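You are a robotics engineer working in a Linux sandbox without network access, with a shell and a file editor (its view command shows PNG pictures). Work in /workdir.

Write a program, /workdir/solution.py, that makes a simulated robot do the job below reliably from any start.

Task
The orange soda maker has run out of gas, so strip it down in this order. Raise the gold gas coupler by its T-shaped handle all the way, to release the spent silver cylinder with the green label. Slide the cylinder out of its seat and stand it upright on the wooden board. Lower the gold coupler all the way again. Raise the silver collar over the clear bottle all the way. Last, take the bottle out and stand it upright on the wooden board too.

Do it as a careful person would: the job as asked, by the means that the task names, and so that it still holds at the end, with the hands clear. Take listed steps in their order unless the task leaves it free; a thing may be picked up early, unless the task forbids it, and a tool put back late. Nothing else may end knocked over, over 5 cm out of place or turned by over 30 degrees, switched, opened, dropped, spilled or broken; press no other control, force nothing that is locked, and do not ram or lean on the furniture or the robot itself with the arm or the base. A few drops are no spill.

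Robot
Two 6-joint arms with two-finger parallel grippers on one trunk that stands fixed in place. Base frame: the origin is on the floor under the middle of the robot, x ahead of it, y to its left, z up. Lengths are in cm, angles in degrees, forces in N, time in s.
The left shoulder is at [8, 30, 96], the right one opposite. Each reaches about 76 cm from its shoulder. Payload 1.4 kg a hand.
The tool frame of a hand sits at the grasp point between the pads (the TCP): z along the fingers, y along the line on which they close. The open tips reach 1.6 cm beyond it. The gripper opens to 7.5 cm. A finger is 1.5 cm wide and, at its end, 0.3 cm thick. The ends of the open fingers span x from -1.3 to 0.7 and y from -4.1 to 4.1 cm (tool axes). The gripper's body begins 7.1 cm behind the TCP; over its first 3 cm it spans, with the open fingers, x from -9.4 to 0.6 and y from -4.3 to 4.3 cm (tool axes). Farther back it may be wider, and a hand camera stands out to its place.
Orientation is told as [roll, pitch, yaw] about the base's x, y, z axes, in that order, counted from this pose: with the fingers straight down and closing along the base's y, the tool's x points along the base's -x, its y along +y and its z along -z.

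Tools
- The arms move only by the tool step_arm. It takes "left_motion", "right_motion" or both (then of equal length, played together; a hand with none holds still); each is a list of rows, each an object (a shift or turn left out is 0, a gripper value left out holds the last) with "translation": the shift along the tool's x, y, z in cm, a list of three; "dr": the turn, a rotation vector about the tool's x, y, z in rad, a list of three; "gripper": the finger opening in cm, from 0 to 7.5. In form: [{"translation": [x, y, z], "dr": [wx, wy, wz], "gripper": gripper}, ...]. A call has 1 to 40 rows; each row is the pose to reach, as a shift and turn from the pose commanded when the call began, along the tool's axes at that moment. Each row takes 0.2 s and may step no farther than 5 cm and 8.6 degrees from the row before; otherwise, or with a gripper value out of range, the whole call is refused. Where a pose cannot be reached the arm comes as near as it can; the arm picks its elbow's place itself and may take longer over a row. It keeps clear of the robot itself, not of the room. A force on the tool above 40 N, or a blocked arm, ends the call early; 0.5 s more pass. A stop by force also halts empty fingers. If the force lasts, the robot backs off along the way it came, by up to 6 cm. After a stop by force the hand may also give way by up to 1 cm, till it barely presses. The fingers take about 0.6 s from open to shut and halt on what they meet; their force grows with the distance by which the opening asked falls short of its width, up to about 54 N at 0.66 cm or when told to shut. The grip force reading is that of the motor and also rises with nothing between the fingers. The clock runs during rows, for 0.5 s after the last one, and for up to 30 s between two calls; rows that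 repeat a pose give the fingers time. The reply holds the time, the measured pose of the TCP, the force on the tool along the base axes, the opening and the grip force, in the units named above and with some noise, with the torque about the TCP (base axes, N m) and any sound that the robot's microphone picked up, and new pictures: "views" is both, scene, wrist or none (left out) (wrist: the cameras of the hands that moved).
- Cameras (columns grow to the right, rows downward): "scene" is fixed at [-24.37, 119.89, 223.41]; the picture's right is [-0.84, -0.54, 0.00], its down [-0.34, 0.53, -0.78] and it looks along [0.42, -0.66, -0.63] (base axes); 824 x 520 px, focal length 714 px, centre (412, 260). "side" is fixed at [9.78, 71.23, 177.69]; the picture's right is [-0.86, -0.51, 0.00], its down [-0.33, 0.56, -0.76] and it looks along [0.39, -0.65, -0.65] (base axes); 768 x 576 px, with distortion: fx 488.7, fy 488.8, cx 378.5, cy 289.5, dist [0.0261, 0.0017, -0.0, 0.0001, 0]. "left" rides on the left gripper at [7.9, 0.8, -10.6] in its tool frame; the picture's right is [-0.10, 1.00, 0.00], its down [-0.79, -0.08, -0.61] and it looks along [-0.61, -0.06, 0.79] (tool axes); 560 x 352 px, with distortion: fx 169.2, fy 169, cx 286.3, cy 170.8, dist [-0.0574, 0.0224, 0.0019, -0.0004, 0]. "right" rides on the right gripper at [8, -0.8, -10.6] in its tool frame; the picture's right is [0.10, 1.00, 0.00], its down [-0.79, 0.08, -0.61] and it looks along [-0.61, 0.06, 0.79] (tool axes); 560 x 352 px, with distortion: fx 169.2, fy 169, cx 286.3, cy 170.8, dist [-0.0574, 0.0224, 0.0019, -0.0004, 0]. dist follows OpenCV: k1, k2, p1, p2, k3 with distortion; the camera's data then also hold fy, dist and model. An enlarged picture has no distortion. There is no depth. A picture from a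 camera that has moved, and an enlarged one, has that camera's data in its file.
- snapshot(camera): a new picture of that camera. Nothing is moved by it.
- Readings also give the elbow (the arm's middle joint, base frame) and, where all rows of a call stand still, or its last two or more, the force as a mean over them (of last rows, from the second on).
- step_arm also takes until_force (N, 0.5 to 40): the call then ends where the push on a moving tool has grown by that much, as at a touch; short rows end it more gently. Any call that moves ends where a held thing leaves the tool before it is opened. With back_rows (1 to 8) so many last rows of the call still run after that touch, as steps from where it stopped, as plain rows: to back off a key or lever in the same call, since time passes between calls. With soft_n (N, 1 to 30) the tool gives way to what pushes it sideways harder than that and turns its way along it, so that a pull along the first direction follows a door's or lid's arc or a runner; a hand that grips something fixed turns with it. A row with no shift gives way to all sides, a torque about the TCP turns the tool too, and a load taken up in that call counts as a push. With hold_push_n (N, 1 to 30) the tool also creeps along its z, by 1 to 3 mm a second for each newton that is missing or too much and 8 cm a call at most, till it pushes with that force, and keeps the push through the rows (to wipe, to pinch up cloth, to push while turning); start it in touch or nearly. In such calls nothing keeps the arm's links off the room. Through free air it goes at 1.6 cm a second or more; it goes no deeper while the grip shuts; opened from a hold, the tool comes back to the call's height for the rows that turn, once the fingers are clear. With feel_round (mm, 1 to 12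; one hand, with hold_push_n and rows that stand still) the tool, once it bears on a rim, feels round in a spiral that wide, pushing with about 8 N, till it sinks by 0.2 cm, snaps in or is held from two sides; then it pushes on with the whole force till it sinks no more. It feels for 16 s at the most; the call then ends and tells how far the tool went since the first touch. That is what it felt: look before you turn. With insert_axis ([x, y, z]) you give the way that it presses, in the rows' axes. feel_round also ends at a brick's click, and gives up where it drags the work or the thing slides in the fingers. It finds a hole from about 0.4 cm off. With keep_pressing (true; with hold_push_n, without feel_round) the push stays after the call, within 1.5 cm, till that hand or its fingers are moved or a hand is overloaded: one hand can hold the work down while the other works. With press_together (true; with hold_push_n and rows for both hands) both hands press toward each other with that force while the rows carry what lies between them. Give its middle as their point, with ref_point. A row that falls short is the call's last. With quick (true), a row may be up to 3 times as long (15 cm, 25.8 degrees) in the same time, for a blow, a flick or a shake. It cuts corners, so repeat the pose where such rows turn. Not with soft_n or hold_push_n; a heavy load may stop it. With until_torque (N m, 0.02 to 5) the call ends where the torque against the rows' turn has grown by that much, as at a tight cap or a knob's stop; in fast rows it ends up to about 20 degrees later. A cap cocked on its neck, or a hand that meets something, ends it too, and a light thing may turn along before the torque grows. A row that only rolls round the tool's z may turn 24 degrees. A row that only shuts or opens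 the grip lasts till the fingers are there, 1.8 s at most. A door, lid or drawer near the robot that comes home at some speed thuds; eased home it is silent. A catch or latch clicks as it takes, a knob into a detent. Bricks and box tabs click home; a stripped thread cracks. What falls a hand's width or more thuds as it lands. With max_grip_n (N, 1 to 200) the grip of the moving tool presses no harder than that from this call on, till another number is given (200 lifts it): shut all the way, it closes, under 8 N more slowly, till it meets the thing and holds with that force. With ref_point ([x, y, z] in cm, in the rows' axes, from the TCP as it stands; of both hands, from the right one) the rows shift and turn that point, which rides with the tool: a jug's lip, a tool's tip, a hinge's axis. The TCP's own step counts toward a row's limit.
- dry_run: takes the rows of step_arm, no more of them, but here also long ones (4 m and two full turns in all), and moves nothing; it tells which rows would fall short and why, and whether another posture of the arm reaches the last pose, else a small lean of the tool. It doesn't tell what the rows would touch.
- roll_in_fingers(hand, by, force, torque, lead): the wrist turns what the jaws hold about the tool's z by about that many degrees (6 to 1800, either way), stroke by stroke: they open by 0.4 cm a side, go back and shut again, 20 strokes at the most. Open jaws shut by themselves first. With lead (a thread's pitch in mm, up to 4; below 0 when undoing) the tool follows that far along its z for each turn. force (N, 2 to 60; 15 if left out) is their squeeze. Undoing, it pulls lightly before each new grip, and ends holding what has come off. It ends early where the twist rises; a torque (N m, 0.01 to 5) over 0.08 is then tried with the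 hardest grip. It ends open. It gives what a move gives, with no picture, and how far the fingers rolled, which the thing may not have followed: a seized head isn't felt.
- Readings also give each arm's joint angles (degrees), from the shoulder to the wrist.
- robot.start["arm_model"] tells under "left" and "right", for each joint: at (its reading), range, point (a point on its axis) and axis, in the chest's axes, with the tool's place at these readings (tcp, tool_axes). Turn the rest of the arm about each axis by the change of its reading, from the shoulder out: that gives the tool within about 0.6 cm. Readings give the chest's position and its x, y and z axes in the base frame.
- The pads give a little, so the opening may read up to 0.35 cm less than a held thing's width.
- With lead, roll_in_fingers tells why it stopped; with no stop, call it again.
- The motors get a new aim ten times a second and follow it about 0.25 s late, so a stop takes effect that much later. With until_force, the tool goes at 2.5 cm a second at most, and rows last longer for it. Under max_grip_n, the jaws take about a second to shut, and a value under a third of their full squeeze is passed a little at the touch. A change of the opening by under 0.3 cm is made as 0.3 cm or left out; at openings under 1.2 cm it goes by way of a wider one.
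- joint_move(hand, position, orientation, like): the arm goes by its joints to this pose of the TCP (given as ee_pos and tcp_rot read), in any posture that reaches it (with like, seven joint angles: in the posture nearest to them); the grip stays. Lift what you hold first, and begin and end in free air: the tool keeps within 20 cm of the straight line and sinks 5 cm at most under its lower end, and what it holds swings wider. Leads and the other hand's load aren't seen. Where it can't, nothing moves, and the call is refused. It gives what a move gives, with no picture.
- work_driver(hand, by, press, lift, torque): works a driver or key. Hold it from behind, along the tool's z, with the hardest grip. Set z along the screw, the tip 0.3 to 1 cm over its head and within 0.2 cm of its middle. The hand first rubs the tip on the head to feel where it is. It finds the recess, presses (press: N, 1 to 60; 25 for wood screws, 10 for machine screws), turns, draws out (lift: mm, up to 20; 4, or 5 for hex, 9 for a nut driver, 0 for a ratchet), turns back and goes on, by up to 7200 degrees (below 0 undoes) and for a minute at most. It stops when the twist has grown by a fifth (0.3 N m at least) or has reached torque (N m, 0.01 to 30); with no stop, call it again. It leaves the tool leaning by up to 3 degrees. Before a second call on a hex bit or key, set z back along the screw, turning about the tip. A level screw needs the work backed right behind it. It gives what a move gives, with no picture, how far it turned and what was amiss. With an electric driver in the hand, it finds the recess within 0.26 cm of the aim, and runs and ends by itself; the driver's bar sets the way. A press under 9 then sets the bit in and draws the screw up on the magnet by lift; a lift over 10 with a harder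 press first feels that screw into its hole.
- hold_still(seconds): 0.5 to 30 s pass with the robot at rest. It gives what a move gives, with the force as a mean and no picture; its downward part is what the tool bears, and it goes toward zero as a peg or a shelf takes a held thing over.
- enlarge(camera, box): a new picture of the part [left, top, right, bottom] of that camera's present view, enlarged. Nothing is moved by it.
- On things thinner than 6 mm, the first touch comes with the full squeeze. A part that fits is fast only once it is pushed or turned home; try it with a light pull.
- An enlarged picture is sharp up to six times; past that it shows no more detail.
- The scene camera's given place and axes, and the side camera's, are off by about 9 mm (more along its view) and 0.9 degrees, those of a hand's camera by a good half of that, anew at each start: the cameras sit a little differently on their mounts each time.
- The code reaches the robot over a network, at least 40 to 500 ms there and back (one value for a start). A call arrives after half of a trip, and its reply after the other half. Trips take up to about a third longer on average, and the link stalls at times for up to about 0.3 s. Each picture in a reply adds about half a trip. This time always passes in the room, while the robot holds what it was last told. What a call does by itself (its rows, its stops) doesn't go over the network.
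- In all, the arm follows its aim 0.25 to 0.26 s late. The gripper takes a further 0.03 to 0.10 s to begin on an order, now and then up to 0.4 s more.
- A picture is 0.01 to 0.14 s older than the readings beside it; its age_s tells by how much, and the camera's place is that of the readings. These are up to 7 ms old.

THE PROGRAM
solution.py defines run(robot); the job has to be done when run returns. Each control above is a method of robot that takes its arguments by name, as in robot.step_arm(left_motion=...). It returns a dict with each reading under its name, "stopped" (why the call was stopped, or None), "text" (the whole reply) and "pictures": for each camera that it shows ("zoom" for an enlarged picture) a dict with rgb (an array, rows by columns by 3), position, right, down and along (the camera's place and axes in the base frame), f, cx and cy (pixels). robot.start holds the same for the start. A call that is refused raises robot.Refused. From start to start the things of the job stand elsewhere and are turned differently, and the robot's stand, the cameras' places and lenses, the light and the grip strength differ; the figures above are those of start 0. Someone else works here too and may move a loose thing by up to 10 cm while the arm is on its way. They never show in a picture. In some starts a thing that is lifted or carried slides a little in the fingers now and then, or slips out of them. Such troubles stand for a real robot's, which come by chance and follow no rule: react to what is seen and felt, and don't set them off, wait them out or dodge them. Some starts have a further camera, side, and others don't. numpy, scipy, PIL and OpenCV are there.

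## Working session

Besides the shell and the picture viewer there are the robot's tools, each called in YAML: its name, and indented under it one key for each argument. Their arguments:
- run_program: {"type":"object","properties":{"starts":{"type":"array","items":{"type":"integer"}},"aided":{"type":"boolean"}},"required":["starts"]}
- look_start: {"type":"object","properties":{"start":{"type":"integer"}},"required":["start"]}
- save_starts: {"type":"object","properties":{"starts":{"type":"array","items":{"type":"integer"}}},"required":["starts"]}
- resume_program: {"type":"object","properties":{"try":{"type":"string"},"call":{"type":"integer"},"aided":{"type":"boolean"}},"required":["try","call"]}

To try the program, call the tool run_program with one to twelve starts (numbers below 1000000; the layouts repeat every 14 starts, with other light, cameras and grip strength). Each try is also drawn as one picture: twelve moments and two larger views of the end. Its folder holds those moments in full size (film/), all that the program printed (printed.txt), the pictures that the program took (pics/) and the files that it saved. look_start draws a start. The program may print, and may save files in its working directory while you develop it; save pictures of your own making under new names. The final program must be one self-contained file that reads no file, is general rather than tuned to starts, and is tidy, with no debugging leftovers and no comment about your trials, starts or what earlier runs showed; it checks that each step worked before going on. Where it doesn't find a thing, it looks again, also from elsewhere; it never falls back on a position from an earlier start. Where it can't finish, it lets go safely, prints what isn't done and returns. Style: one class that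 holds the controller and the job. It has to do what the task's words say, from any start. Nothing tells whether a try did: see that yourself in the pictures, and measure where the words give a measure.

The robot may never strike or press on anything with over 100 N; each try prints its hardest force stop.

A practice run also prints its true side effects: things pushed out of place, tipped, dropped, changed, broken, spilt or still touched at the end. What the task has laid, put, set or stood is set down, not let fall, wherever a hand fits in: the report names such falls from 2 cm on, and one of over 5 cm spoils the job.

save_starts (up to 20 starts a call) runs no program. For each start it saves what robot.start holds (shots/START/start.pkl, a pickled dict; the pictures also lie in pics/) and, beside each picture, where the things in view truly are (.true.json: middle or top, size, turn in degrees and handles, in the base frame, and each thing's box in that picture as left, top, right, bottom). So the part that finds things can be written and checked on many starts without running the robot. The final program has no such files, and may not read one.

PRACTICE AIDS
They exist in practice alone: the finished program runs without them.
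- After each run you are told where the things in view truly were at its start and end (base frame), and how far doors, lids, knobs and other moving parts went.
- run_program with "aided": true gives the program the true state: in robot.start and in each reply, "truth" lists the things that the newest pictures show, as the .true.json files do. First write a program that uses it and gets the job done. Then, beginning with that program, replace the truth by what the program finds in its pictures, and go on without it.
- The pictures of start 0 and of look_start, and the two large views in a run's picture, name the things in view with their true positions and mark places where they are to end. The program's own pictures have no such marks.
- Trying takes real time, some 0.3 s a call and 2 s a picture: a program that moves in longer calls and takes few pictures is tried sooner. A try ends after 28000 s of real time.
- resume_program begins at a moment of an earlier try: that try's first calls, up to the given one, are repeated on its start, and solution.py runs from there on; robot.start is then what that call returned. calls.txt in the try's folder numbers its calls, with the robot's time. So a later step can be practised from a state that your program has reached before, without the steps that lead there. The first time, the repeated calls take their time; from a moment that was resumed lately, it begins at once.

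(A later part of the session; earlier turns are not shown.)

```bash
cd /workdir && cat src/1_head.py
```

```text
"""Strip down the soda maker: gas coupler up, cylinder onto the board, coupler down,
collar up, bottle onto the board.

Things are found by fitting the outlines of solid models to the pictures. The job is
planned in the machine's frame: the origin lies on the worktop under the machine's middle,
x points away from the robot, y towards the bottle's side and z up. Lengths are in cm.
"""
import re
from contextlib import suppress
from functools import partial

import cv2
import numpy as np
from scipy.linalg import expm
from scipy.spatial import ConvexHull
from scipy.spatial.transform import Rotation

X, Y, Z = np.eye(3)

# The things of the job, in the machine's frame.
PLATE_SIZE = np.array([14.0, 25.0, 1.6])
PLATE_TOP = PLATE_SIZE[2]
SEAT = {"cylinder": np.array([0.0, -8.5, PLATE_TOP]), "bottle": np.array([0.0, 6.2, PLATE_TOP])}
SEAT_RANGE = {"cylinder": 5.0, "bottle": 1.5}  # within which a standing thing can only be in its seat
CYLINDER_HEIGHT = 27.2
BOARD_SIZE = np.array([36.0, 25.0, 2.2])
TRAVEL = {"coupler": 5.2, "collar": 4.5}
BODY_POINTS = np.array([[x, -2, z] for x in (-3, 3) for z in range(6, 32, 4)]
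                       + [[x, y, 35] for x in (-3, 0, 3) for y in range(-3, 11, 3)])
GRIP_RANGE = {"coupler": (0.65, 1.75), "collar": (0.65, 1.75), "column": (4.8, 6.5),
              "cylinder": (5.3, 6.3), "bottle": (3.55, 4.55)}
FOOT_RADIUS = {"cylinder": 2.9, "bottle": 3.9}
GRASP_HEIGHT = {"cylinder": 14.4, "bottle": 21.2}
# Where a hand stops to look on its way in: the distance left, and how far it dips for that.
STOPS = {"coupler": ((10, 0), (5, 0)), "collar": ((10, 0), (5, 0)), "column": ((12, 20), (5, 0)),
         "cylinder": ((14, 20), (7, 0)), "bottle": ((13, 0), (6.5, 0))}
OPENING = {"coupler": (3.6, 3.0), "collar": (3.6, 3.0), "column": (7.2, 7.2),  # going in, going out
           "cylinder": (7.5, 7.5), "bottle": (6.0, 7.5)}
SQUEEZE = {"bottle": 25}
SHUT = {"cylinder": 4.6}  # the full squeeze, yet too wide to catch its valve should it slip
USUAL_WEIGHT = {"cylinder": 13.6, "bottle": 2.1}  # N, as the arm's sag shows it
OUTSIDE = np.array([-10.0, -17.5, 3.0])  # where the cylinder is clear of the machine
BOTTLE_OUT = np.array([-4.4, 8.8, 3.5])  # where the bottle is clear of the collar
COLUMN_HOLD = np.array([-3.2, -1.75, 12.5])
WAYSIDE = np.array([-10.9, 7.0, 0.0])  # where the right hand leaves the cylinder for the left one
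BOARD_PLACE = {"cylinder": np.array([8.0, 41.0, 2.2]), "bottle": np.array([-7.0, 25.0, 2.2])}
WORK_AREA = np.array([[x, y, 0] for x in (-26, 24) for y in (-24, 60)]
                     + [[x, y, 38] for x in (-14, 10) for y in (-20, 45)])
MOST_SHIFT = 13.0  # by which a loose thing may be found moved
# Where the machine is looked for, in the base frame.
WORKTOP_SPOTS = np.array([[x, y, 91.0] for x in range(30, 95, 2) for y in range(-55, 55, 2)])

# Outline of one open finger as the hand's camera sees it, in the tool's frame.
FINGER_OUTLINE = np.array([[-3.65, 3.75, -3.0], [-2.35, 3.75, -1.0], [-0.61, 3.75, 1.29],
                           [0.5, 3.75, 1.23], [0.55, 3.95, 1.23], [0.6, 4.13, 0.0],
                           [0.6, 4.41, -1.5], [0.6, 5.05, -3.0]])
OPEN = 7.5
WRIST = np.array([-4.3, 0.0, -16.7])  # where the last two joints' axes cross, in the tool's frame
WRIST_LINK = 7.4  # from there back to the forearm's end
SHOULDER_OUT, SHOULDER_UP = 2.0, 4.1  # from the arm's first joint to its second
EASY_SPAN, FULL_SPAN = 49.0, 51.3  # of upper arm and forearm
REACH = 76.0
JOINT_ERROR = np.array([0.7, 1.5, 0.0, 1.8, 1.8, 1.3, 3.5])  # degrees by which a reading may be off
JOINT_STIFFNESS = 100 * np.array([80, 80, np.inf, 80, 40, 10, 10])  # N cm per radian
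MOST_FORCE = 36.0
MOST_STRAIN = 24.0  # how far a steadying hand's aim may lie below it
FAIR_FIT, GOOD_FIT, FIRM_FIT, CLOSE_FIT = 0.25, 0.4, 0.45, 0.55  # shares of an outline that lie on edges
LIKELY, SURE = 0.53, 0.66


class Setback(Exception):
    """A step did not go as planned and has to be begun anew."""


# ---------------------------------------------------------------- geometry

def unit(vector):
    return vector / np.linalg.norm(vector)


def frame(position=(0, 0, 0), rotation=None):
    pose = np.eye(4)
    pose[:3, 3] = position
    if rotation is not None:
        pose[:3, :3] = rotation
    return pose


def apply(pose, points):
    return np.asarray(points, float) @ pose[:3, :3].T + pose[:3, 3]


def turn(axis, degrees):
    return Rotation.from_rotvec(np.radians(degrees) * np.asarray(axis, float)).as_matrix()


def rotvec(rotation):
    return Rotation.from_matrix(rotation).as_rotvec()


def difference(start, end):
    """The shift and the turn that lead from one pose to another."""
    return np.r_[end[:3, 3] - start[:3, 3], rotvec(end[:3, :3] @ start[:3, :3].T)]


def nudged(pose, change):
    return frame(pose[:3, 3] + change[:3], Rotation.from_rotvec(change[3:]).as_matrix() @ pose[:3, :3])


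def row(step):
    return {"translation": step[:3, 3].tolist(), "dr": rotvec(step[:3, :3]).tolist()}


def hand_axes(yaw, dip=0.0, roll=0.0):
    """Tool axes with the fingers along yaw, dipped by dip; at roll 0 the camera hangs below."""
    return turn(Z, yaw) @ turn(Y, dip) @ turn(X, roll) @ turn(Y, 90)


def heading(yaw, descent=0.0):
    return turn(Z, yaw) @ X - descent * Z


def grid(half, spacing):
    """Level offsets that fill a square."""
    ticks = np.arange(-half, half + spacing / 2, spacing)
    return np.array([[x, y, 0.0] for x in ticks for y in ticks])


def beyond(pose, size, points):
    """How far points lie outside the footprint of a slab; negative inside it."""
    return (np.abs(apply(np.linalg.inv(pose), points)[..., :2]) - size[:2] / 2).max(axis=-1)


def shifts(spread, axes=(X, Y, Z)):
    """Twists of the shifts that a fit may make, each as long as its likely size."""
    return [np.r_[spread * axis, 0, 0, 0] for axis in axes]


def turns(degrees, pivot, axes=(X, Y, Z)):
    """Twists of the turns about a pivot that a fit may make."""
    return [np.radians(degrees) * np.r_[np.cross(pivot, axis), axis] for axis in axes]


def motion_of(twist):
    matrix = np.zeros((4, 4))
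    matrix[:3, :3] = np.cross(np.eye(3), twist[3:])
    matrix[:3, 3] = twist[:3]
    return expm(matrix)


# ---------------------------------------------------------------- solid models

def solid(points, colour=None):
    """A convex solid; one with a colour guides the coarse search of a fit."""
    planes = np.unique(ConvexHull(points).equations.round(4), axis=0)
    return {"points": np.asarray(points, float), "planes": planes, "colour": colour}


def box(low, high, radius, colour=None):
    low, high = np.array(low, float), np.array(high, float)
    octant = np.sin(np.pi / 8 * np.array([[i, j, 4 - i - j] for i in range(5) for j in range(5 - i)]))
    octant /= np.linalg.norm(octant, axis=1, keepdims=True)
    corner = (high - low) / 2 - radius + radius * octant
    signs = [(a, b, c) for a in (-1, 1) for b in (-1, 1) for c in (-1, 1)]
    return solid(np.vstack([(low + high) / 2 + corner * sign for sign in signs]), colour)


def lathe(profile, colour=None):
    """A round solid about z, from pairs of radius and height."""
    angle = np.linspace(0, 2 * np.pi, 32, endpoint=False)
    ring = np.c_[np.cos(angle), np.sin(angle), 0 * angle]
    return solid(np.vstack([radius * ring + height * Z for radius, height in profile]), colour)


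def placed(solids, pose):
    inverse = np.linalg.inv(pose)
    return [dict(s, points=apply(pose, s["points"]), planes=s["planes"] @ inverse) for s in solids]


PLATE = box(PLATE_SIZE * [-0.5, -0.5, 0], PLATE_SIZE * [0.5, 0.5, 1], 0.5)
BODY = [box([-4.5, -4.5, 1.6], [4.5, 0.75, 31.6], 1.1, "orange"),
        box([-5.17, -4.5, 31.55], [5.17, 11.15, 37.0], 1.7, "orange"),
        box([-1.56, -10.1, 36.1], [1.56, -4.6, 37.0], 0.2),
        *placed([lathe([(3.38, 0.0), (3.38, 3.3)])], frame(SEAT["cylinder"]))]
SLIDERS = {"coupler": [box([-7.96, -9.57, 29.25], [-1.4, -7.43, 30.35], 0.4, "black"),
                       *placed([lathe([(1.38, 26.25), (1.38, 28.8)])], frame(SEAT["cylinder"]))],
           "collar": [box([-1.8, 8.8, 24.77], [1.8, 13.5, 25.86], 0.4, "black"),
                      *placed([lathe([(2.5, 22.7), (2.7, 23.0), (2.7, 24.75), (2.5, 25.05)])],
                              frame(SEAT["bottle"]))]}
LOOSE = {"cylinder": [lathe([(2.92, 8.0), (2.92, 15.5)], "green"),
                      lathe([(2.9, 0.0), (2.9, 22.0), (1.24, 25.05)]),
                      lathe([(0.85, 25.05), (0.85, CYLINDER_HEIGHT)])],
         "bottle": [lathe([(3.9, 0.0), (3.9, 14.05), (2.04, 20.5)]),
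                    lathe([(2.04, 20.5), (2.04, 22.5)])]}
BOARD = [box(BOARD_SIZE * [-0.5, -0.5, 0], BOARD_SIZE * [0.5, 0.5, 1], 0.6, "wood")]


def gripper_hulls(opening):
    """Corner points of the two fingers and of the gripper's body, in the tool's frame."""
    finger = np.array([[0.7, 0, 1.4], [-0.7, 0, 1.4], [0.7, 0.3, 1.4], [0.7, 2.7, -5.5],
                       [0.7, 0, -6], [-6, 0, -6], [-6, 1.5, -6]]) + opening / 2 * Y
    body = [[x, y, z] for x in (-9.4, -0.5) for y in (-5, 5) for z in (-6, -12)]
    return [finger, finger * [1, -1, 1], np.array(body, float)]


# ---------------------------------------------------------------- pictures

def ramp(value, low, high):
    return np.clip((value - low) / (high - low), 0, 1)


def make_view(picture):
    """A picture with its camera's pose and with a map for each colour that is looked for."""
    rgb = cv2.GaussianBlur(picture["rgb"].astype(np.float32), (0, 0), 0.7)
    red, green, blue = np.moveaxis(rgb, 2, 0)
    log = np.log(rgb + 15)
    light = log.mean(axis=2)
    usual = np.median(light)
    redness = (red - green) / (red + 10)
    yellowness = np.log((green + 8) / (blue + 8)) - 0.6 * np.log((red + 8) / (green + 8))
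    axes = np.column_stack([picture["right"], picture["down"], picture["along"]])
    return {"pose": frame(picture["position"], Rotation.from_matrix(axes).as_matrix()),
            "focal": np.array([picture["f"], picture.get("fy", picture["f"])]),
            "centre": np.array([picture["cx"], picture["cy"]]) - 0.5,
            "dist": picture.get("dist", np.zeros(5)),
            "log": log,
            "clear": np.ones(light.shape, np.float32),
            "orange": ramp(redness, 0.33, 0.55),
            "green": ramp((np.minimum(green, 1.4 * blue) - red) / (green + 10), 0.05, 0.35),
            "wood": (ramp(yellowness, 0.04, 0.16) * ramp(light - usual, -0.4, 0.0)
                     * ramp(redness, 0.45, 0.35)),
            "black": ramp(light - usual, 0.3, -0.9) * ramp(redness, 0.5, 0.3)}


def in_camera(view, points):
    return (points - view["pose"][:3, 3]) @ view["pose"][:3, :3]


def project(view, points):
    local = in_camera(view, points)
    x, y = np.clip(local[:, :2] / np.maximum(local[:, 2:], 0.1), -3, 3).T
    k1, k2, p1, p2, k3 = view["dist"]
    r2 = x * x + y * y
    gain = 1 + r2 * (k1 + r2 * (k2 + r2 * k3))
    bent = np.c_[x * gain + 2 * p1 * x * y + p2 * (r2 + 2 * x * x),
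                 y * gain + 2 * p2 * x * y + p1 * (r2 + 2 * y * y)]
    return bent * view["focal"] + view["centre"]


def read(image, pixels, outside=0.0):
    """An image's values at an array of pixels of two or three dimensions."""
    values = cv2.remap(image, np.array(pixels, np.float32, ndmin=3), None, cv2.INTER_LINEAR,
                       borderMode=cv2.BORDER_CONSTANT, borderValue=outside)
    return values[0] if pixels.ndim == 2 else values


def hidden(points, eye, blocker, margin):
    """Which points lie in or behind a solid, grown by a margin, as seen from the eye."""
    normals, offsets = blocker["planes"][:, :3], blocker["planes"][:, 3]
    slope = (points - eye) @ normals.T
    crossing = (margin - offsets - normals @ eye) / np.where(np.abs(slope) < 1e-9, 1e-9, slope)
    enter = np.where(slope < 0, crossing, -np.inf).max(axis=1)
    leave = np.where(slope > 0, crossing, np.inf).min(axis=1)
    return (enter < leave) & (enter < 1) & (leave > 0)


def outline(view, solids, blockers=(), spacing=0.5):
    """The visible points of the solids' outlines, their directions and their colours."""
    eye = view["pose"][:3, 3]
    points, tangents, colours = [np.zeros((0, 3))], [np.zeros((0, 3))], []
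    for part in solids:
        local = in_camera(view, part["points"])
        ahead = local[:, 2] > 1
        if ahead.sum() < 8:
            continue
        corners = part["points"][ahead][ConvexHull(local[ahead, :2] / local[ahead, 2:]).vertices]
        sides = np.roll(corners, -1, axis=0) - corners
        lengths = np.linalg.norm(sides, axis=1)
        ends = np.cumsum(lengths)
        along = np.arange(spacing / 2, ends[-1], spacing)
        side = np.searchsorted(ends, along)
        tangent = sides[side] / lengths[side, None]
        point = corners[side] + tangent * (along - ends[side] + lengths[side])[:, None]
        seen = read(view["clear"], project(view, point)) > 0.99
        for other in [*solids, *blockers]:
            if other is not part and seen.any():
                margin = -0.1 if part["colour"] == "green" else 0.1
                seen[seen] = ~hidden(point[seen], eye, other, margin)
        points.append(point[seen])
        tangents.append(tangent[seen])
        colours += [part["colour"]] * int(seen.sum())
    return np.vstack(points), np.vstack(tangents), np.array(colours, object)


def linearise(view, points, tangents, twists):
    """Pixels, outward normals, pixels per cm and the pixels' change under each twist."""
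    pixels = project(view, points)
    along = project(view, points + 0.01 * tangents) - pixels
    normals = along[:, ::-1] * [1, -1] / np.maximum(np.linalg.norm(along, axis=1, keepdims=True), 1e-9)
    scale = view["focal"][0] / in_camera(view, points)[:, 2]
    change = [(project(view, points + 1e-3 * (t[:3] + np.cross(t[3:], points))) - pixels) / 1e-3
              for t in twists]
    return pixels, normals, scale, np.array(change)


def search_colours(view, outline_, twists, amounts, spread, band):
    """The step in the twists that best puts each colour inside its outline and not outside."""
    points, tangents, colours = outline_
    pixels, normals, scale, change = linearise(view, points, tangents, twists)
    reach = np.maximum(band * scale, 1.5)
    maps = {}
    for colour in set(colours) - {None}:
        blurred = cv2.GaussianBlur(view[colour], (0, 0), 0.6 * float(np.median(reach)))
        maps[colour] = np.where(view["clear"] > 0, blurred, np.nan).astype(np.float32)
    random = np.random.default_rng(0)
    mean, cover = np.zeros(len(twists)), spread ** 2 * np.eye(len(twists))
    for _ in range(8):
        steps = random.multivariate_normal(mean, cover, 400)
        score = -0.002 * len(points) * ((amounts + steps) ** 2).sum(axis=1) / np.sqrt(len(twists))
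        for colour, image in maps.items():
            own = colours == colour
            moved = pixels[own] + np.tensordot(steps, change[:, own], 1)
            out = normals[own] * reach[own, None]
            score += np.nansum(read(image, moved - out, np.nan) - read(image, moved + out, np.nan), axis=1)
        best = steps[np.argsort(score)[-40:]]
        mean, cover = best.mean(axis=0), 0.15 * cover + np.atleast_2d(np.cov(best.T))
    return mean


def nearest_edges(view, pixels, normals, window, darker_inside=False):
    """For each pixel: how far along its normal the strongest edge lies, and whether there is one."""
    ticks = np.linspace(-1, 1, 25)
    line = pixels[:, None] + (window[:, None] * ticks)[..., None] * normals[:, None]
    step = read(view["log"], line + normals[:, None]) - read(view["log"], line - normals[:, None])
    strength = step.mean(axis=2) * np.sqrt(3) if darker_inside else np.linalg.norm(step, axis=2)
    peak = np.argmax(strength * (1 - 0.3 * ticks ** 2), axis=1)
    inner = np.clip(peak, 1, len(ticks) - 2)
    before, top, after = (strength[np.arange(len(peak)), inner + k] for k in (-1, 0, 1))
    fine = np.clip(0.5 * (before - after) / np.minimum(before - 2 * top + after, -1e-6), -0.5, 0.5)
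    return window * (ticks[inner] + fine * (ticks[1] - ticks[0])), (peak == inner) & (top > 0.1)


def fit(view, trace, twists, bands=(1.2, 0.5), windows=(0.6, 0.45, 0.3, 0.3, 0.25), darker_inside=False):
    """Move a model by the given twists until its outline lies on the picture's edges.

    trace(view) gives the model's outline. Returns the model's motion and the share of the
    outline that then has an edge right on it.
    """
    twists = np.array(twists)
    amounts, share = np.zeros(len(twists)), 0.0
    for stage, size in enumerate([*bands, *windows]):
        moved = dict(view, pose=motion_of(-amounts @ twists) @ view["pose"])
        points, tangents, colours = trace(moved)
        if len(points) < 12:
            return np.eye(4), 0.0
        if stage < len(bands):
            amounts += search_colours(moved, (points, tangents, colours), twists, amounts,
                                      1.3 if stage == 0 else 0.5, size)
            continue
        pixels, normals, scale, change = linearise(moved, points, tangents, twists)
        window = np.maximum(size * scale, 2.0 + 2 * size)
        offset, found = nearest_edges(moved, pixels, normals, window, darker_inside)
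        slopes = (change * normals).sum(axis=2).T
        step = np.zeros(len(twists))
        for _ in range(4):
            misfit = (offset - slopes @ step) / (0.4 * window)
            weight = found / (1 + misfit ** 2) ** 2 / (0.8 ** 2 + (0.1 * scale) ** 2)
            step = np.linalg.solve(slopes.T @ (slopes * weight[:, None]) + np.eye(len(twists)),
                                   slopes.T @ (weight * offset) - amounts)
        amounts += step
        share = np.mean(found & (np.abs(offset - slopes @ step) < np.maximum(0.12 * scale, 0.8)))
    return motion_of(amounts @ twists), share


def fit_solids(view, solids, twists, blockers=(), **stages):
    return fit(view, lambda moved: outline(moved, solids, blockers), twists, **stages)


def best_fit(view, solids, twists, blockers=()):
    """The best of the fits that begin with a wide, a narrow and no search for the colours."""
    return max((fit_solids(view, solids, twists, blockers, bands=bands) for bands in ((), (0.5,), (1.2, 0.5))),
               key=lambda result: result[1])


def edge_maps(view):
    """For each of twelve directions, a map of where the picture changes just along it."""
    if "edges" not in view:
        across, down = (cv2.Sobel(view["log"], cv2.CV_32F, *order) / 4 for order in ((1, 0), (0, 1)))
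        steps = [np.linalg.norm(float(np.cos(angle)) * across + float(np.sin(angle)) * down, axis=2)
                 for angle in np.radians(np.arange(0, 180, 15))]
        view["edges"] = np.array([cv2.dilate(ramp(steps[k] - 3 * steps[k - 6], 0.02, 0.08), np.ones((3, 3)))
                                  for k in range(12)])
    return view["edges"]


def evidence(view, solids, blockers, offsets):
    """How well the picture shows the solids' outline at some offsets from their place, and how much of it."""
    points, tangents, colours = outline(view, solids, blockers)
    if len(points) < 12:
        return np.zeros(len(offsets)), 0.0
    normals = linearise(view, points, tangents, [])[1]
    direction = np.round(np.degrees(np.arctan2(normals[:, 1], normals[:, 0])) / 15).astype(int) % 12
    pixels = project(view, (offsets[:, None] + points).reshape(-1, 3)).reshape(len(offsets), -1, 2)
    columns, rows = np.moveaxis(np.clip(pixels + 0.5, 0, np.array(view["clear"].shape[::-1]) - 1).astype(int), 2, 0)
    score = edge_maps(view)[direction, rows, columns]
    inside, outside = (pixels + side * 2.5 * normals for side in (-1, 1))
    score -= (colours == "green") * 0.6 * (1 - read(view["green"], inside))
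    score -= (colours == "black") * 0.6 * (read(view["log"], inside) > read(view["log"], outside)).mean(axis=2)
    whole = sum(np.ptp(part["points"], axis=0).sum() for part in solids)
    return (score * read(view["clear"], pixels)).mean(axis=1), min(1.0, 0.5 * len(points) / whole)


def finger_outline(_view):
    """Points along the outlines of both open fingers, in the tool's frame."""
    sides = np.diff(FINGER_OUTLINE, axis=0)
    points = np.vstack([FINGER_OUTLINE[:-1] + share * sides for share in np.arange(0.1, 1, 0.2)])
    tangents = np.tile(sides / np.linalg.norm(sides, axis=1, keepdims=True), (5, 1))
    return (np.vstack([points, points * [1, -1, 1]]), np.vstack([tangents, tangents * [-1, 1, -1]]),
            np.array(["black"] * 2 * len(points), object))


def mask_gripper(view, mount, opening):
    """Mark the part of a hand camera's picture that its own gripper covers."""
    own = dict(view, pose=mount)
    for corners in gripper_hulls(opening):
        hull = cv2.convexHull(project(own, corners).round().astype(np.int32))
        cv2.fillConvexPoly(view["clear"], hull, 0.0)
    view["clear"] = cv2.erode(view["clear"], np.ones((7, 7)), borderValue=0.0)


def orangeness(view, points):
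    """How orange the picture is, on average, over each set of points."""
    pixels = project(view, points.reshape(-1, 3)).reshape(*points.shape[:-1], 2)
    return read(view["orange"], pixels).mean(axis=-1)


def guess_machine(view):
    """Poses in the base frame at which the picture's orange patches could be the machine."""
    contents = [part for name, seat in SEAT.items() for part in placed(LOOSE[name], frame(seat))]
    score = orangeness(view, WORKTOP_SPOTS[:, None] + BODY_POINTS)
    for _ in range(3):
        spot = WORKTOP_SPOTS[np.argmax(score)]
        score[np.linalg.norm(WORKTOP_SPOTS - spot, axis=1) < 10] = 0
        twists = shifts(3, (X, Y)) + shifts(1.2, [Z]) + turns(4, spot, [Z]) + turns(0.6, spot)
        for yaw in (0, -15, 15):
            guess = frame(spot, turn(Z, yaw))
            pose = fit_solids(view, placed(BODY[:2], guess), twists, placed(contents, guess),
                              bands=(2.0, 1.0, 0.5))[0] @ guess
            if orangeness(view, apply(pose, BODY_POINTS)) > 0.2:
                yield pose


def search_board(view, blockers, centre, radius):
    """The board's likeliest pose within a radius of a place, and how well it fits the picture."""
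    spots = (grid(60, 1.0) + [0, 25, BOARD_SIZE[2]]).reshape(121, 121, 3)
    wood = read(view["wood"], project(view, spots.reshape(-1, 3))).reshape(121, 121)
    possible = np.linalg.norm((spots - centre)[..., :2], axis=2) < radius
    cover, pose = -np.inf, None
    for yaw in range(0, 180, 6):
        outside = beyond(frame(rotation=turn(Z, yaw)), BOARD_SIZE, grid(26, 1.0)).reshape(53, 53)
        kernel = (outside < 0) - 1.3 * ((outside > 0) & (outside < 4))
        score = possible * cv2.filter2D(wood, -1, kernel, borderType=cv2.BORDER_CONSTANT) / np.prod(BOARD_SIZE[:2])
        if score.max() > cover:
            cover, pose = score.max(), frame(spots.reshape(-1, 3)[score.argmax()] * [1, 1, 0], turn(Z, yaw))
    motion, share = fit_solids(view, placed(BOARD, pose), shifts(2, (X, Y)) + turns(5, pose[:3, 3], [Z]),
                               blockers)
    return motion @ pose, min(1.5 * cover, share)


def search_standing(views, name, near, ground, blockers):
    """The likeliest foot of an upright thing around a place, and how well the views show it there."""
    feet = ground(near + grid(14.85, 0.3)).reshape(100, 100, 3)
    shown, in_view = np.zeros((100, 100)), np.full((100, 100), 0.2)
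    for view in views:
        score, part = np.zeros((2, 100, 100))
        for tile in [np.s_[i:i + 20, j:j + 20] for i in range(0, 100, 20) for j in range(0, 100, 20)]:
            middle = feet[tile][10, 10]
            scores, part[tile] = evidence(view, placed(LOOSE[name], frame(middle)), blockers,
                                          feet[tile].reshape(-1, 3) - middle)
            score[tile] = scores.reshape(20, 20)
        shown += part * (score + cv2.dilate(score, np.ones((3, 3)))) / 2
        in_view += part
    quality = shown / in_view
    for blocker in blockers:
        distance = ((feet + 12 * Z) @ blocker["planes"][:, :3].T + blocker["planes"][:, 3]).max(axis=2)
        quality[distance < FOOT_RADIUS[name] - 0.5] = 0
    best = np.argmax(quality - 0.005 * np.linalg.norm(feet - near, axis=2))
    return feet.reshape(-1, 3)[best], quality.ravel()[best]
```

```bash
cd /workdir && sed -n 1,380p src/2_ctl.py
```

```text
# ---------------------------------------------------------------- the controller and the job

class SodaMakerJob:
    SIDE = {"left": 1, "right": -1}
    # For each slider: the hand that works it, its grips on the lowered handle, and its way there.
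    HANDLE = {"coupler": ("right", [frame([-4.4, -8.5, 29.8], hand_axes(55, 0, -90))], heading(55)),
              "collar": ("left", [frame([0.0, 12.9, 25.3], hand_axes(yaw, 0, 90)) for yaw in (-68, -60, -52)],
                         heading(-35))}
    NO_ERROR = np.zeros(10)  # of the seven joints' readings, and of the machine's place
    MOST_ROUNDS = 16

    def __init__(self, robot):
        self.robot = robot
        self.reading = dict(robot.start)
        self.aim = {hand: self.read_pose(hand) for hand in self.SIDE}
        self.error = dict.fromkeys(self.SIDE, self.NO_ERROR)
        self.bearings = dict(self.error)
        self.mount = {hand: self.calibrate(hand) for hand in self.SIDE}
        self.parked = set()
        self.adrift = set()
        self.way_out = {}
        self.sight = {}
        self.machine = None
        self.board = None
        self.raised = dict.fromkeys(TRAVEL, 0.0)
        self.effort = dict.fromkeys(TRAVEL, 6.0)
        self.standing = dict(SEAT)
        self.unseen = set()
        self.held = {}
        self.weight = dict(USUAL_WEIGHT)

    # ------------------------------------------------------------ where the hands are

    def read_pose(self, hand):
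        angles = Rotation.from_euler("xyz", self.reading[hand + "_tcp_rot"], degrees=True)
        return frame(self.reading[hand + "_ee_pos"], angles.as_matrix() @ np.diag([-1, 1, -1]))

    def joint_twists(self, hand, angles):
        """Each joint's twist per degree, and the arm's whole motion from its model's posture."""
        model, motion, twists = self.robot.start["arm_model"][hand], np.eye(4), []
        for point, axis, zero, angle in zip(model["point"], model["axis"], model["at"], angles):
            point = apply(motion, np.add(point, self.reading["chest position"]))
            twists.append(turns(1, point, [motion[:3, :3] @ axis])[0])
            motion = motion_of((angle - zero) * twists[-1]) @ motion
        return np.array(twists), motion

    def posture(self, hand, pose):
        """The joint angles for a pose in the base frame, and how each joint moves the tool there."""
        angles = np.array(self.reading[hand + "_joint angles"])
        twists, motion = self.joint_twists(hand, angles)
        tool = np.linalg.inv(motion) @ self.read_pose(hand)
        for _ in range(12):
            now = motion @ tool
            jacobian = np.c_[twists[:, :3] + np.cross(twists[:, 3:], now[:3, 3]), twists[:, 3:]]
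            change = np.linalg.lstsq(jacobian.T, difference(now, pose), rcond=1e-4)[0]
            if np.abs(change).max() < 0.1:
                break
            angles = angles + change * min(1, 15 / np.abs(change).max())
            twists, motion = self.joint_twists(hand, angles)
        return angles, jacobian

    def bend(self, hand, angles, change):
        """The tool's motion when the joints turn on from some angles."""
        return self.joint_twists(hand, angles + change)[1] @ np.linalg.inv(self.joint_twists(hand, angles)[1])

    def pose(self, hand):
        """The hand's pose in the machine's frame, freed of the errors that its camera has seen."""
        error = self.error[hand]
        true = self.bend(hand, self.reading[hand + "_joint angles"], error[:7]) @ self.read_pose(hand)
        return np.linalg.inv(self.machine) @ frame(error[7:]) @ true

    def told_pose(self, hand, pose):
        """What the hand's readings will be at a pose in the machine's frame."""
        error = self.error[hand]
        true = frame(-error[7:]) @ self.machine @ pose
        if np.linalg.norm(self.span(hand, true)) > FULL_SPAN + 2:
            raise Setback(f"a place lies beyond the {hand} hand's reach")
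        return self.bend(hand, self.posture(hand, true)[0], -error[:7]) @ true

    def correct(self, hand, true_pose):
        """Lay the gap between the hand's believed and true pose to its likeliest causes."""
        sizes = np.r_[JOINT_ERROR, 1.2, 1.2, 1.2]
        effects = sizes[:, None] * np.vstack([self.posture(hand, self.read_pose(hand))[1], shifts(1)])
        for _ in range(3):
            gap = difference(self.machine @ self.pose(hand), self.machine @ true_pose)
            spread = effects.T @ effects + np.diag([0.1, 0.1, 0.1, 0.005, 0.005, 0.005]) ** 2
            self.error[hand] = self.error[hand] + sizes * (effects @ np.linalg.solve(spread, gap))

    def first_joint(self, hand):
        return np.add(self.robot.start["arm_model"][hand]["point"][0], self.reading["chest position"])

    def span(self, hand, pose):
        """The line from the shoulder to the forearm's end for a pose in the base frame."""
        wrist = apply(pose, WRIST) - self.first_joint(hand)
        outward = unit(wrist * [1, 1, 0])
        link = WRIST_LINK * unit((pose[:3, 2] @ outward) * outward + pose[2, 2] * Z)
        return wrist - link - SHOULDER_OUT * outward - SHOULDER_UP * Z

    def within_reach(self, hand, pose):
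        """A pose in the base frame, drawn in as far as the stretched arm needs."""
        span = self.span(hand, pose)
        return frame(min(0, FULL_SPAN - np.linalg.norm(span)) * unit(span)) @ pose

    def easiest(self, hand, grips, rise=0.0):
        """The first grip at which the hand can rise without the arm being stretched, or else the last."""
        spans = [np.linalg.norm(self.span(hand, self.machine @ frame(rise * Z) @ grip)) for grip in grips]
        return next((grip for grip, span in zip(grips, spans) if span < EASY_SPAN), grips[-1])

    def shoulder(self, hand):
        """The place of the arm's first joint in the machine's frame."""
        return apply(np.linalg.inv(self.machine), self.first_joint(hand))

    def facing(self, hand, place):
        """The yaw at which the hand points from its shoulder to a place."""
        x, y, _ = place - self.shoulder(hand)
        return np.degrees(np.arctan2(y, x))

    def strained(self, hand, pose, force):
        """The aim that keeps the soft arm at a pose in the base frame while it presses with a force."""
        angles, jacobian = self.posture(hand, pose)
        torques = np.degrees(jacobian[:, :3]) @ force
        return self.bend(hand, angles, np.degrees(torques / JOINT_STIFFNESS)) @ pose

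    def sag(self, hand):
        """How far the hand sinks for each newton that it bears."""
        pose = self.read_pose(hand)
        return (self.strained(hand, pose, Z) - pose)[2, 3]

    def load(self, hand):
        """The weight that the hand bears, by how far it hangs below its aim."""
        return (self.aim[hand] - self.read_pose(hand))[2, 3] / self.sag(hand)

    # ------------------------------------------------------------ moving

    def step(self, rows, **options):
        reply = self.robot.step_arm(**{hand + "_motion": rows[hand] for hand in rows}, **options)
        self.reading.update(reply)
        return reply

    def steer(self, routes, pace=3.0, spin=7.0):
        """Lead the aim of one hand, or of both in step, through poses in the base frame."""
        paths = {hand: [self.aim[hand]] for hand in routes}
        for goals in zip(*routes.values()):
            legs = [difference(paths[hand][-1], goal) for hand, goal in zip(routes, goals)]
            count = 1 + int(max(max(np.linalg.norm(leg[:3]) / pace, np.linalg.norm(leg[3:]) / np.radians(spin))
                                for leg in legs))
            for (hand, path), leg in zip(paths.items(), legs):
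                path += [self.within_reach(hand, nudged(path[-1], leg * k / count)) for k in range(1, count + 1)]
        for first in range(1, len(next(iter(paths.values()))), 40):
            rows = {hand: [row(np.linalg.inv(self.aim[hand]) @ pose) for pose in path[first:first + 40]]
                    for hand, path in paths.items()}
            reply = self.step(rows)
            short = re.search(r"as far as the arm can: row (\d+)", reply["text"])
            for hand, path in paths.items():
                done = int(short[1]) if short else len(rows[hand])
                self.aim[hand] = self.read_pose(hand) if reply["stopped"] else path[first - 1 + done]
            if short or reply["stopped"]:
                self.adrift.update(paths)
                raise Setback(reply["stopped"] or "a pose was out of reach")

    def travel(self, hand, *poses, **speeds):
        """Move through poses in the machine's frame, making up for the hand's present lag."""
        self.unpark(hand)
        lag = difference(self.read_pose(hand), self.aim[hand])
        self.steer({hand: [nudged(self.told_pose(hand, pose), lag) for pose in poses]}, **speeds)

    def reach(self, hand, goal, within=(0.2, 0.3), slack=np.inf, **speeds):
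        """Travel, then take up what friction and load leave of the way, on the level and in height."""
        for _ in range(4):
            self.travel(hand, goal, **speeds)
            miss = difference(self.pose(hand), goal)
            level = np.linalg.norm(miss[:2])
            if level > slack:
                raise Setback(f"something holds the {hand} hand back")
            if level < within[0] and abs(miss[2]) < within[1] and np.linalg.norm(miss[3:]) < np.radians(1.5):
                break
            slack, speeds = min(slack, max(1.2, level)), {"pace": 1.0}

    def hop(self, hand, *stages):
        """Move through stages of (pose, upward force, rows) in a single call.

        Under a heavy load the soft arm hangs too far below its aim to rest in the air,
        so such a move has to lead from one support to the next without a break.
        """
        pose, force, aims = self.pose(hand), self.load(hand), []
        for goal, final_force, count in stages:
            for share in np.arange(1, count + 1) / count:
                between = self.told_pose(hand, nudged(pose, share * difference(pose, goal)))
                aims.append(self.strained(hand, between, (force + share * (final_force - force)) * Z))
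            pose, force = goal, final_force
        self.steer({hand: aims}, pace=4.9, spin=8.4)

    def relax(self, *hands):
        self.steer({hand: [self.read_pose(hand)] for hand in hands}, pace=1.5)

    def set_fingers(self, hand, opening, force=200):
        if abs(self.reading[hand + "_grip_width"] - opening) > 0.1:
            self.step({hand: [{"gripper": opening}]}, max_grip_n=force)

    def grips(self, hand, name, leeway=0.0):
        """Whether the fingers stand as far apart as they do on a thing."""
        least, most = GRIP_RANGE[name]
        return least - leeway < self.reading[hand + "_grip_width"] < most + leeway

    def let_go(self, hand):
        """Open the fingers and draw back the way they came in."""
        opening, back = self.way_out[hand]
        self.set_fingers(hand, opening)
        self.held.pop(hand, None)
        self.travel(hand, self.pose(hand) @ frame(back), pace=1.5)
        del self.way_out[hand]

    def ready_pose(self, hand):
        """A pose clear of the worktop, from which the hand's camera overlooks the job."""
        return frame([30, 35 * self.SIDE[hand], 114], hand_axes(-20 * self.SIDE[hand], 38))

    def park_pose(self, hand):
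        """A pose to the side, where the arm hides nothing from the fixed cameras."""
        return frame([13, 64 * self.SIDE[hand], 102], hand_axes(78 * self.SIDE[hand], 60))

    def anchor(self, hand):
        """Command the parked hand's pose outright, since a stop leaves its aim only roughly known."""
        pose = self.aim[hand]
        angles = Rotation.from_matrix(pose[:3, :3] @ np.diag([-1, 1, -1])).as_euler("xyz", degrees=True)
        self.reading.update(self.robot.joint_move(hand=hand, position=pose[:3, 3].tolist(), orientation=angles.tolist(),
                                                  like=list(self.reading[hand + "_joint angles"])))
        self.adrift.remove(hand)

    def park(self, *hands):
        routes = {hand: [self.ready_pose(hand), self.park_pose(hand)] for hand in hands if hand not in self.parked}
        if routes:
            self.steer(routes)
        for hand in routes:
            self.parked.add(hand)
            self.error[hand] = self.bearings[hand]
            if hand in self.adrift:
                self.anchor(hand)

    def unpark(self, hand):
        if hand in self.parked:
            self.parked.remove(hand)
            self.steer({hand: [self.ready_pose(hand)]}, pace=4.0, spin=8.0)

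    # ------------------------------------------------------------ what is known of the scene

    def seated(self, name):
        return name in self.standing and np.linalg.norm(self.standing[name] - SEAT[name]) < SEAT_RANGE[name]

    def position(self, name):
        """How far a slider, a loose thing or the column is from where its model has it."""
        return self.standing.get(name, self.raised.get(name, 0.0) * Z)

    def scene(self, without=None):
        """The solids that may hide something; the clear bottle hides nothing."""
        solids = list(BODY)
        for name, model in {**SLIDERS, "cylinder": LOOSE["cylinder"]}.items():
            if name != without and name in {**self.raised, **self.standing}:
                solids += placed(model, frame(self.position(name)))
        return solids

    def fit_machine(self, view, twists):
        """Fit the machine, with those of its parts whose place is sure, to a view."""
        solids, blockers = [PLATE, *BODY], []
        for name, height in self.raised.items():
            if height in (0, TRAVEL[name]):
                solids += placed(SLIDERS[name], frame(height * Z))
        if np.array_equal(self.standing.get("cylinder"), SEAT["cylinder"]):
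            solids += placed(LOOSE["cylinder"], frame(SEAT["cylinder"]))
        elif "cylinder" in self.standing:
            blockers = placed(LOOSE["cylinder"], frame(self.standing["cylinder"]))
        return best_fit(view, solids, twists, blockers)

    def ground(self, points):
        """Points brought to the level of what lies below them: board, machine's plate or worktop."""
        points = np.array(points, float)
        points[..., 2] = np.maximum(PLATE_TOP * (beyond(np.eye(4), PLATE_SIZE, points) < 0),
                                    BOARD_SIZE[2] * (beyond(self.board, BOARD_SIZE, points) < 0))
        return points

    def on_board(self, name, foot):
        return beyond(self.board, BOARD_SIZE, foot) < -FOOT_RADIUS[name]

    def board_places(self):
        """Places well within the board that the left hand reaches."""
        xs, ys = (np.linspace(6.5 - half, half - 6.5, 25) for half in BOARD_SIZE[:2] / 2)
        places = apply(self.board, [[x, y, BOARD_SIZE[2]] for x in xs for y in ys])
        radius = np.linalg.norm((places - self.shoulder("left"))[:, :2], axis=1)
        return places[radius < max(63, radius.min() + 1)]

    def place_for(self, name):
        """The place on the board for a thing: near the one wished for, and clear of the other thing."""
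        places = self.board_places()
        cost = np.linalg.norm(places - BOARD_PLACE[name], axis=1)
        for other, foot in self.standing.items():
            if other != name:
                cost += 5 * np.maximum(15 - np.linalg.norm(places - foot, axis=1), 0)
        return places[cost.argmin()]

    # ------------------------------------------------------------ seeing with the hands

    def calibrate(self, hand):
        """Where the hand's camera truly sits on the tool, from the sight of the open fingers."""
        view = make_view(self.robot.start["pictures"][hand])
        view["pose"] = np.linalg.inv(self.read_pose(hand)) @ view["pose"]
        twists = shifts(0.5) + turns(0.25, view["pose"][:3, 3])
        motion, _ = fit(view, finger_outline, twists, bands=(0.3, 0.15),
                        windows=(0.25, 0.2, 0.1, 0.1), darker_inside=True)
        return np.linalg.inv(motion) @ view["pose"]

    def hand_view(self, hand, pose=None):
        view = make_view(self.step({hand: [{}]}, views="wrist")["pictures"][hand])
        view["pose"] = (self.pose(hand) if pose is None else pose) @ self.mount[hand]
        mask_gripper(view, self.mount[hand], self.reading[hand + "_grip_width"])
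        return view

    def locate(self, hand, doubt):
        """Correct the hand's pose by its camera's view of the machine."""
        view, pose = self.hand_view(hand), self.pose(hand)
        motion, share = self.fit_machine(view, shifts(0.8 * doubt) + turns(1.8 * doubt, pose[:3, 3]))
        if share < GOOD_FIT:
            raise Setback(f"the {hand} hand's camera does not see the machine where it was")
        self.correct(hand, np.linalg.inv(motion) @ pose)
        return dict(view, pose=np.linalg.inv(motion) @ view["pose"])

    def overview(self, hand):
        """Take the hand's bearings from a place where its camera sees the whole machine."""
        side = self.SIDE[hand]
        self.travel(hand, frame([-21, 17 * side - 2, 20], hand_axes(-28 * side, 25)))
        self.set_fingers(hand, OPEN)
        self.bearings[hand] = self.NO_ERROR
        view = self.locate(hand, 2.0)
        self.bearings[hand] = self.error[hand]
        return view

    def find_slider(self, view, name):
        """How far a view shows a slider to be raised."""
        others = self.scene(name)
        guess = max(np.linspace(0, TRAVEL[name], 25), key=lambda height: evidence(
            view, placed(SLIDERS[name], frame(height * Z)), others, grid(0.15, 0.15))[0].mean())
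        motion, _ = fit_solids(view, placed(SLIDERS[name], frame(guess * Z)),
                               shifts(0.3, [Z]) + shifts(0.15, (X, Y)), others, bands=())
        return guess + motion[2, 3]

    def find_cylinder(self, hand, doubt):
        """See from close by where the cylinder stands, and by it how high and how level the hand is."""
        view, pose, foot = self.hand_view(hand), self.pose(hand), self.standing["cylinder"]
        others, offsets = self.scene("cylinder"), grid(3 * doubt, 0.25)
        scores, _ = evidence(view, placed(LOOSE["cylinder"], frame(foot)), others, offsets)
        foot = foot + offsets[np.argmax(scores - 0.02 * np.linalg.norm(offsets, axis=1))]
        twists = shifts(0.8, (X, Y)) + shifts(0.6 * doubt, [Z]) + turns(2 * doubt, pose[:3, 3], (X, Y))
        motion, share = best_fit(view, placed(LOOSE["cylinder"], frame(foot)), twists, others)
        if share < GOOD_FIT:
            raise Setback("the cylinder does not stand where it was")
        true = np.linalg.inv(motion) @ pose
        shift = (pose - true)[:3, 3] * [1, 1, 0]
        self.correct(hand, frame(shift) @ true)
        self.standing["cylinder"] = foot + shift
        if self.seated("cylinder"):
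            self.unseen.remove("cylinder")
            raise Setback("the cylinder is back in its seat")

    def look_at(self, hand, name, doubt):
        """See just how the hand lies to what it is about to grasp."""
        if name == "cylinder" and not self.seated(name):
            self.find_cylinder(hand, doubt)
            return
        view = self.locate(hand, doubt)
        if name == "bottle":
            foot, across = self.standing[name], self.pose(hand)[:3, 1] * [1, 1, 0]
            motion, share = fit_solids(view, placed(LOOSE[name], frame(foot)), shifts(0.5, [across]),
                                       self.scene(), bands=())
            if share < FAIR_FIT:
                raise Setback("the bottle does not stand where it was")
            self.standing[name] = apply(motion, foot)
        elif name in self.raised and self.raised[name] not in (0, TRAVEL[name]):
            self.raised[name] = self.find_slider(view, name)

    def find_held(self, hand):
```

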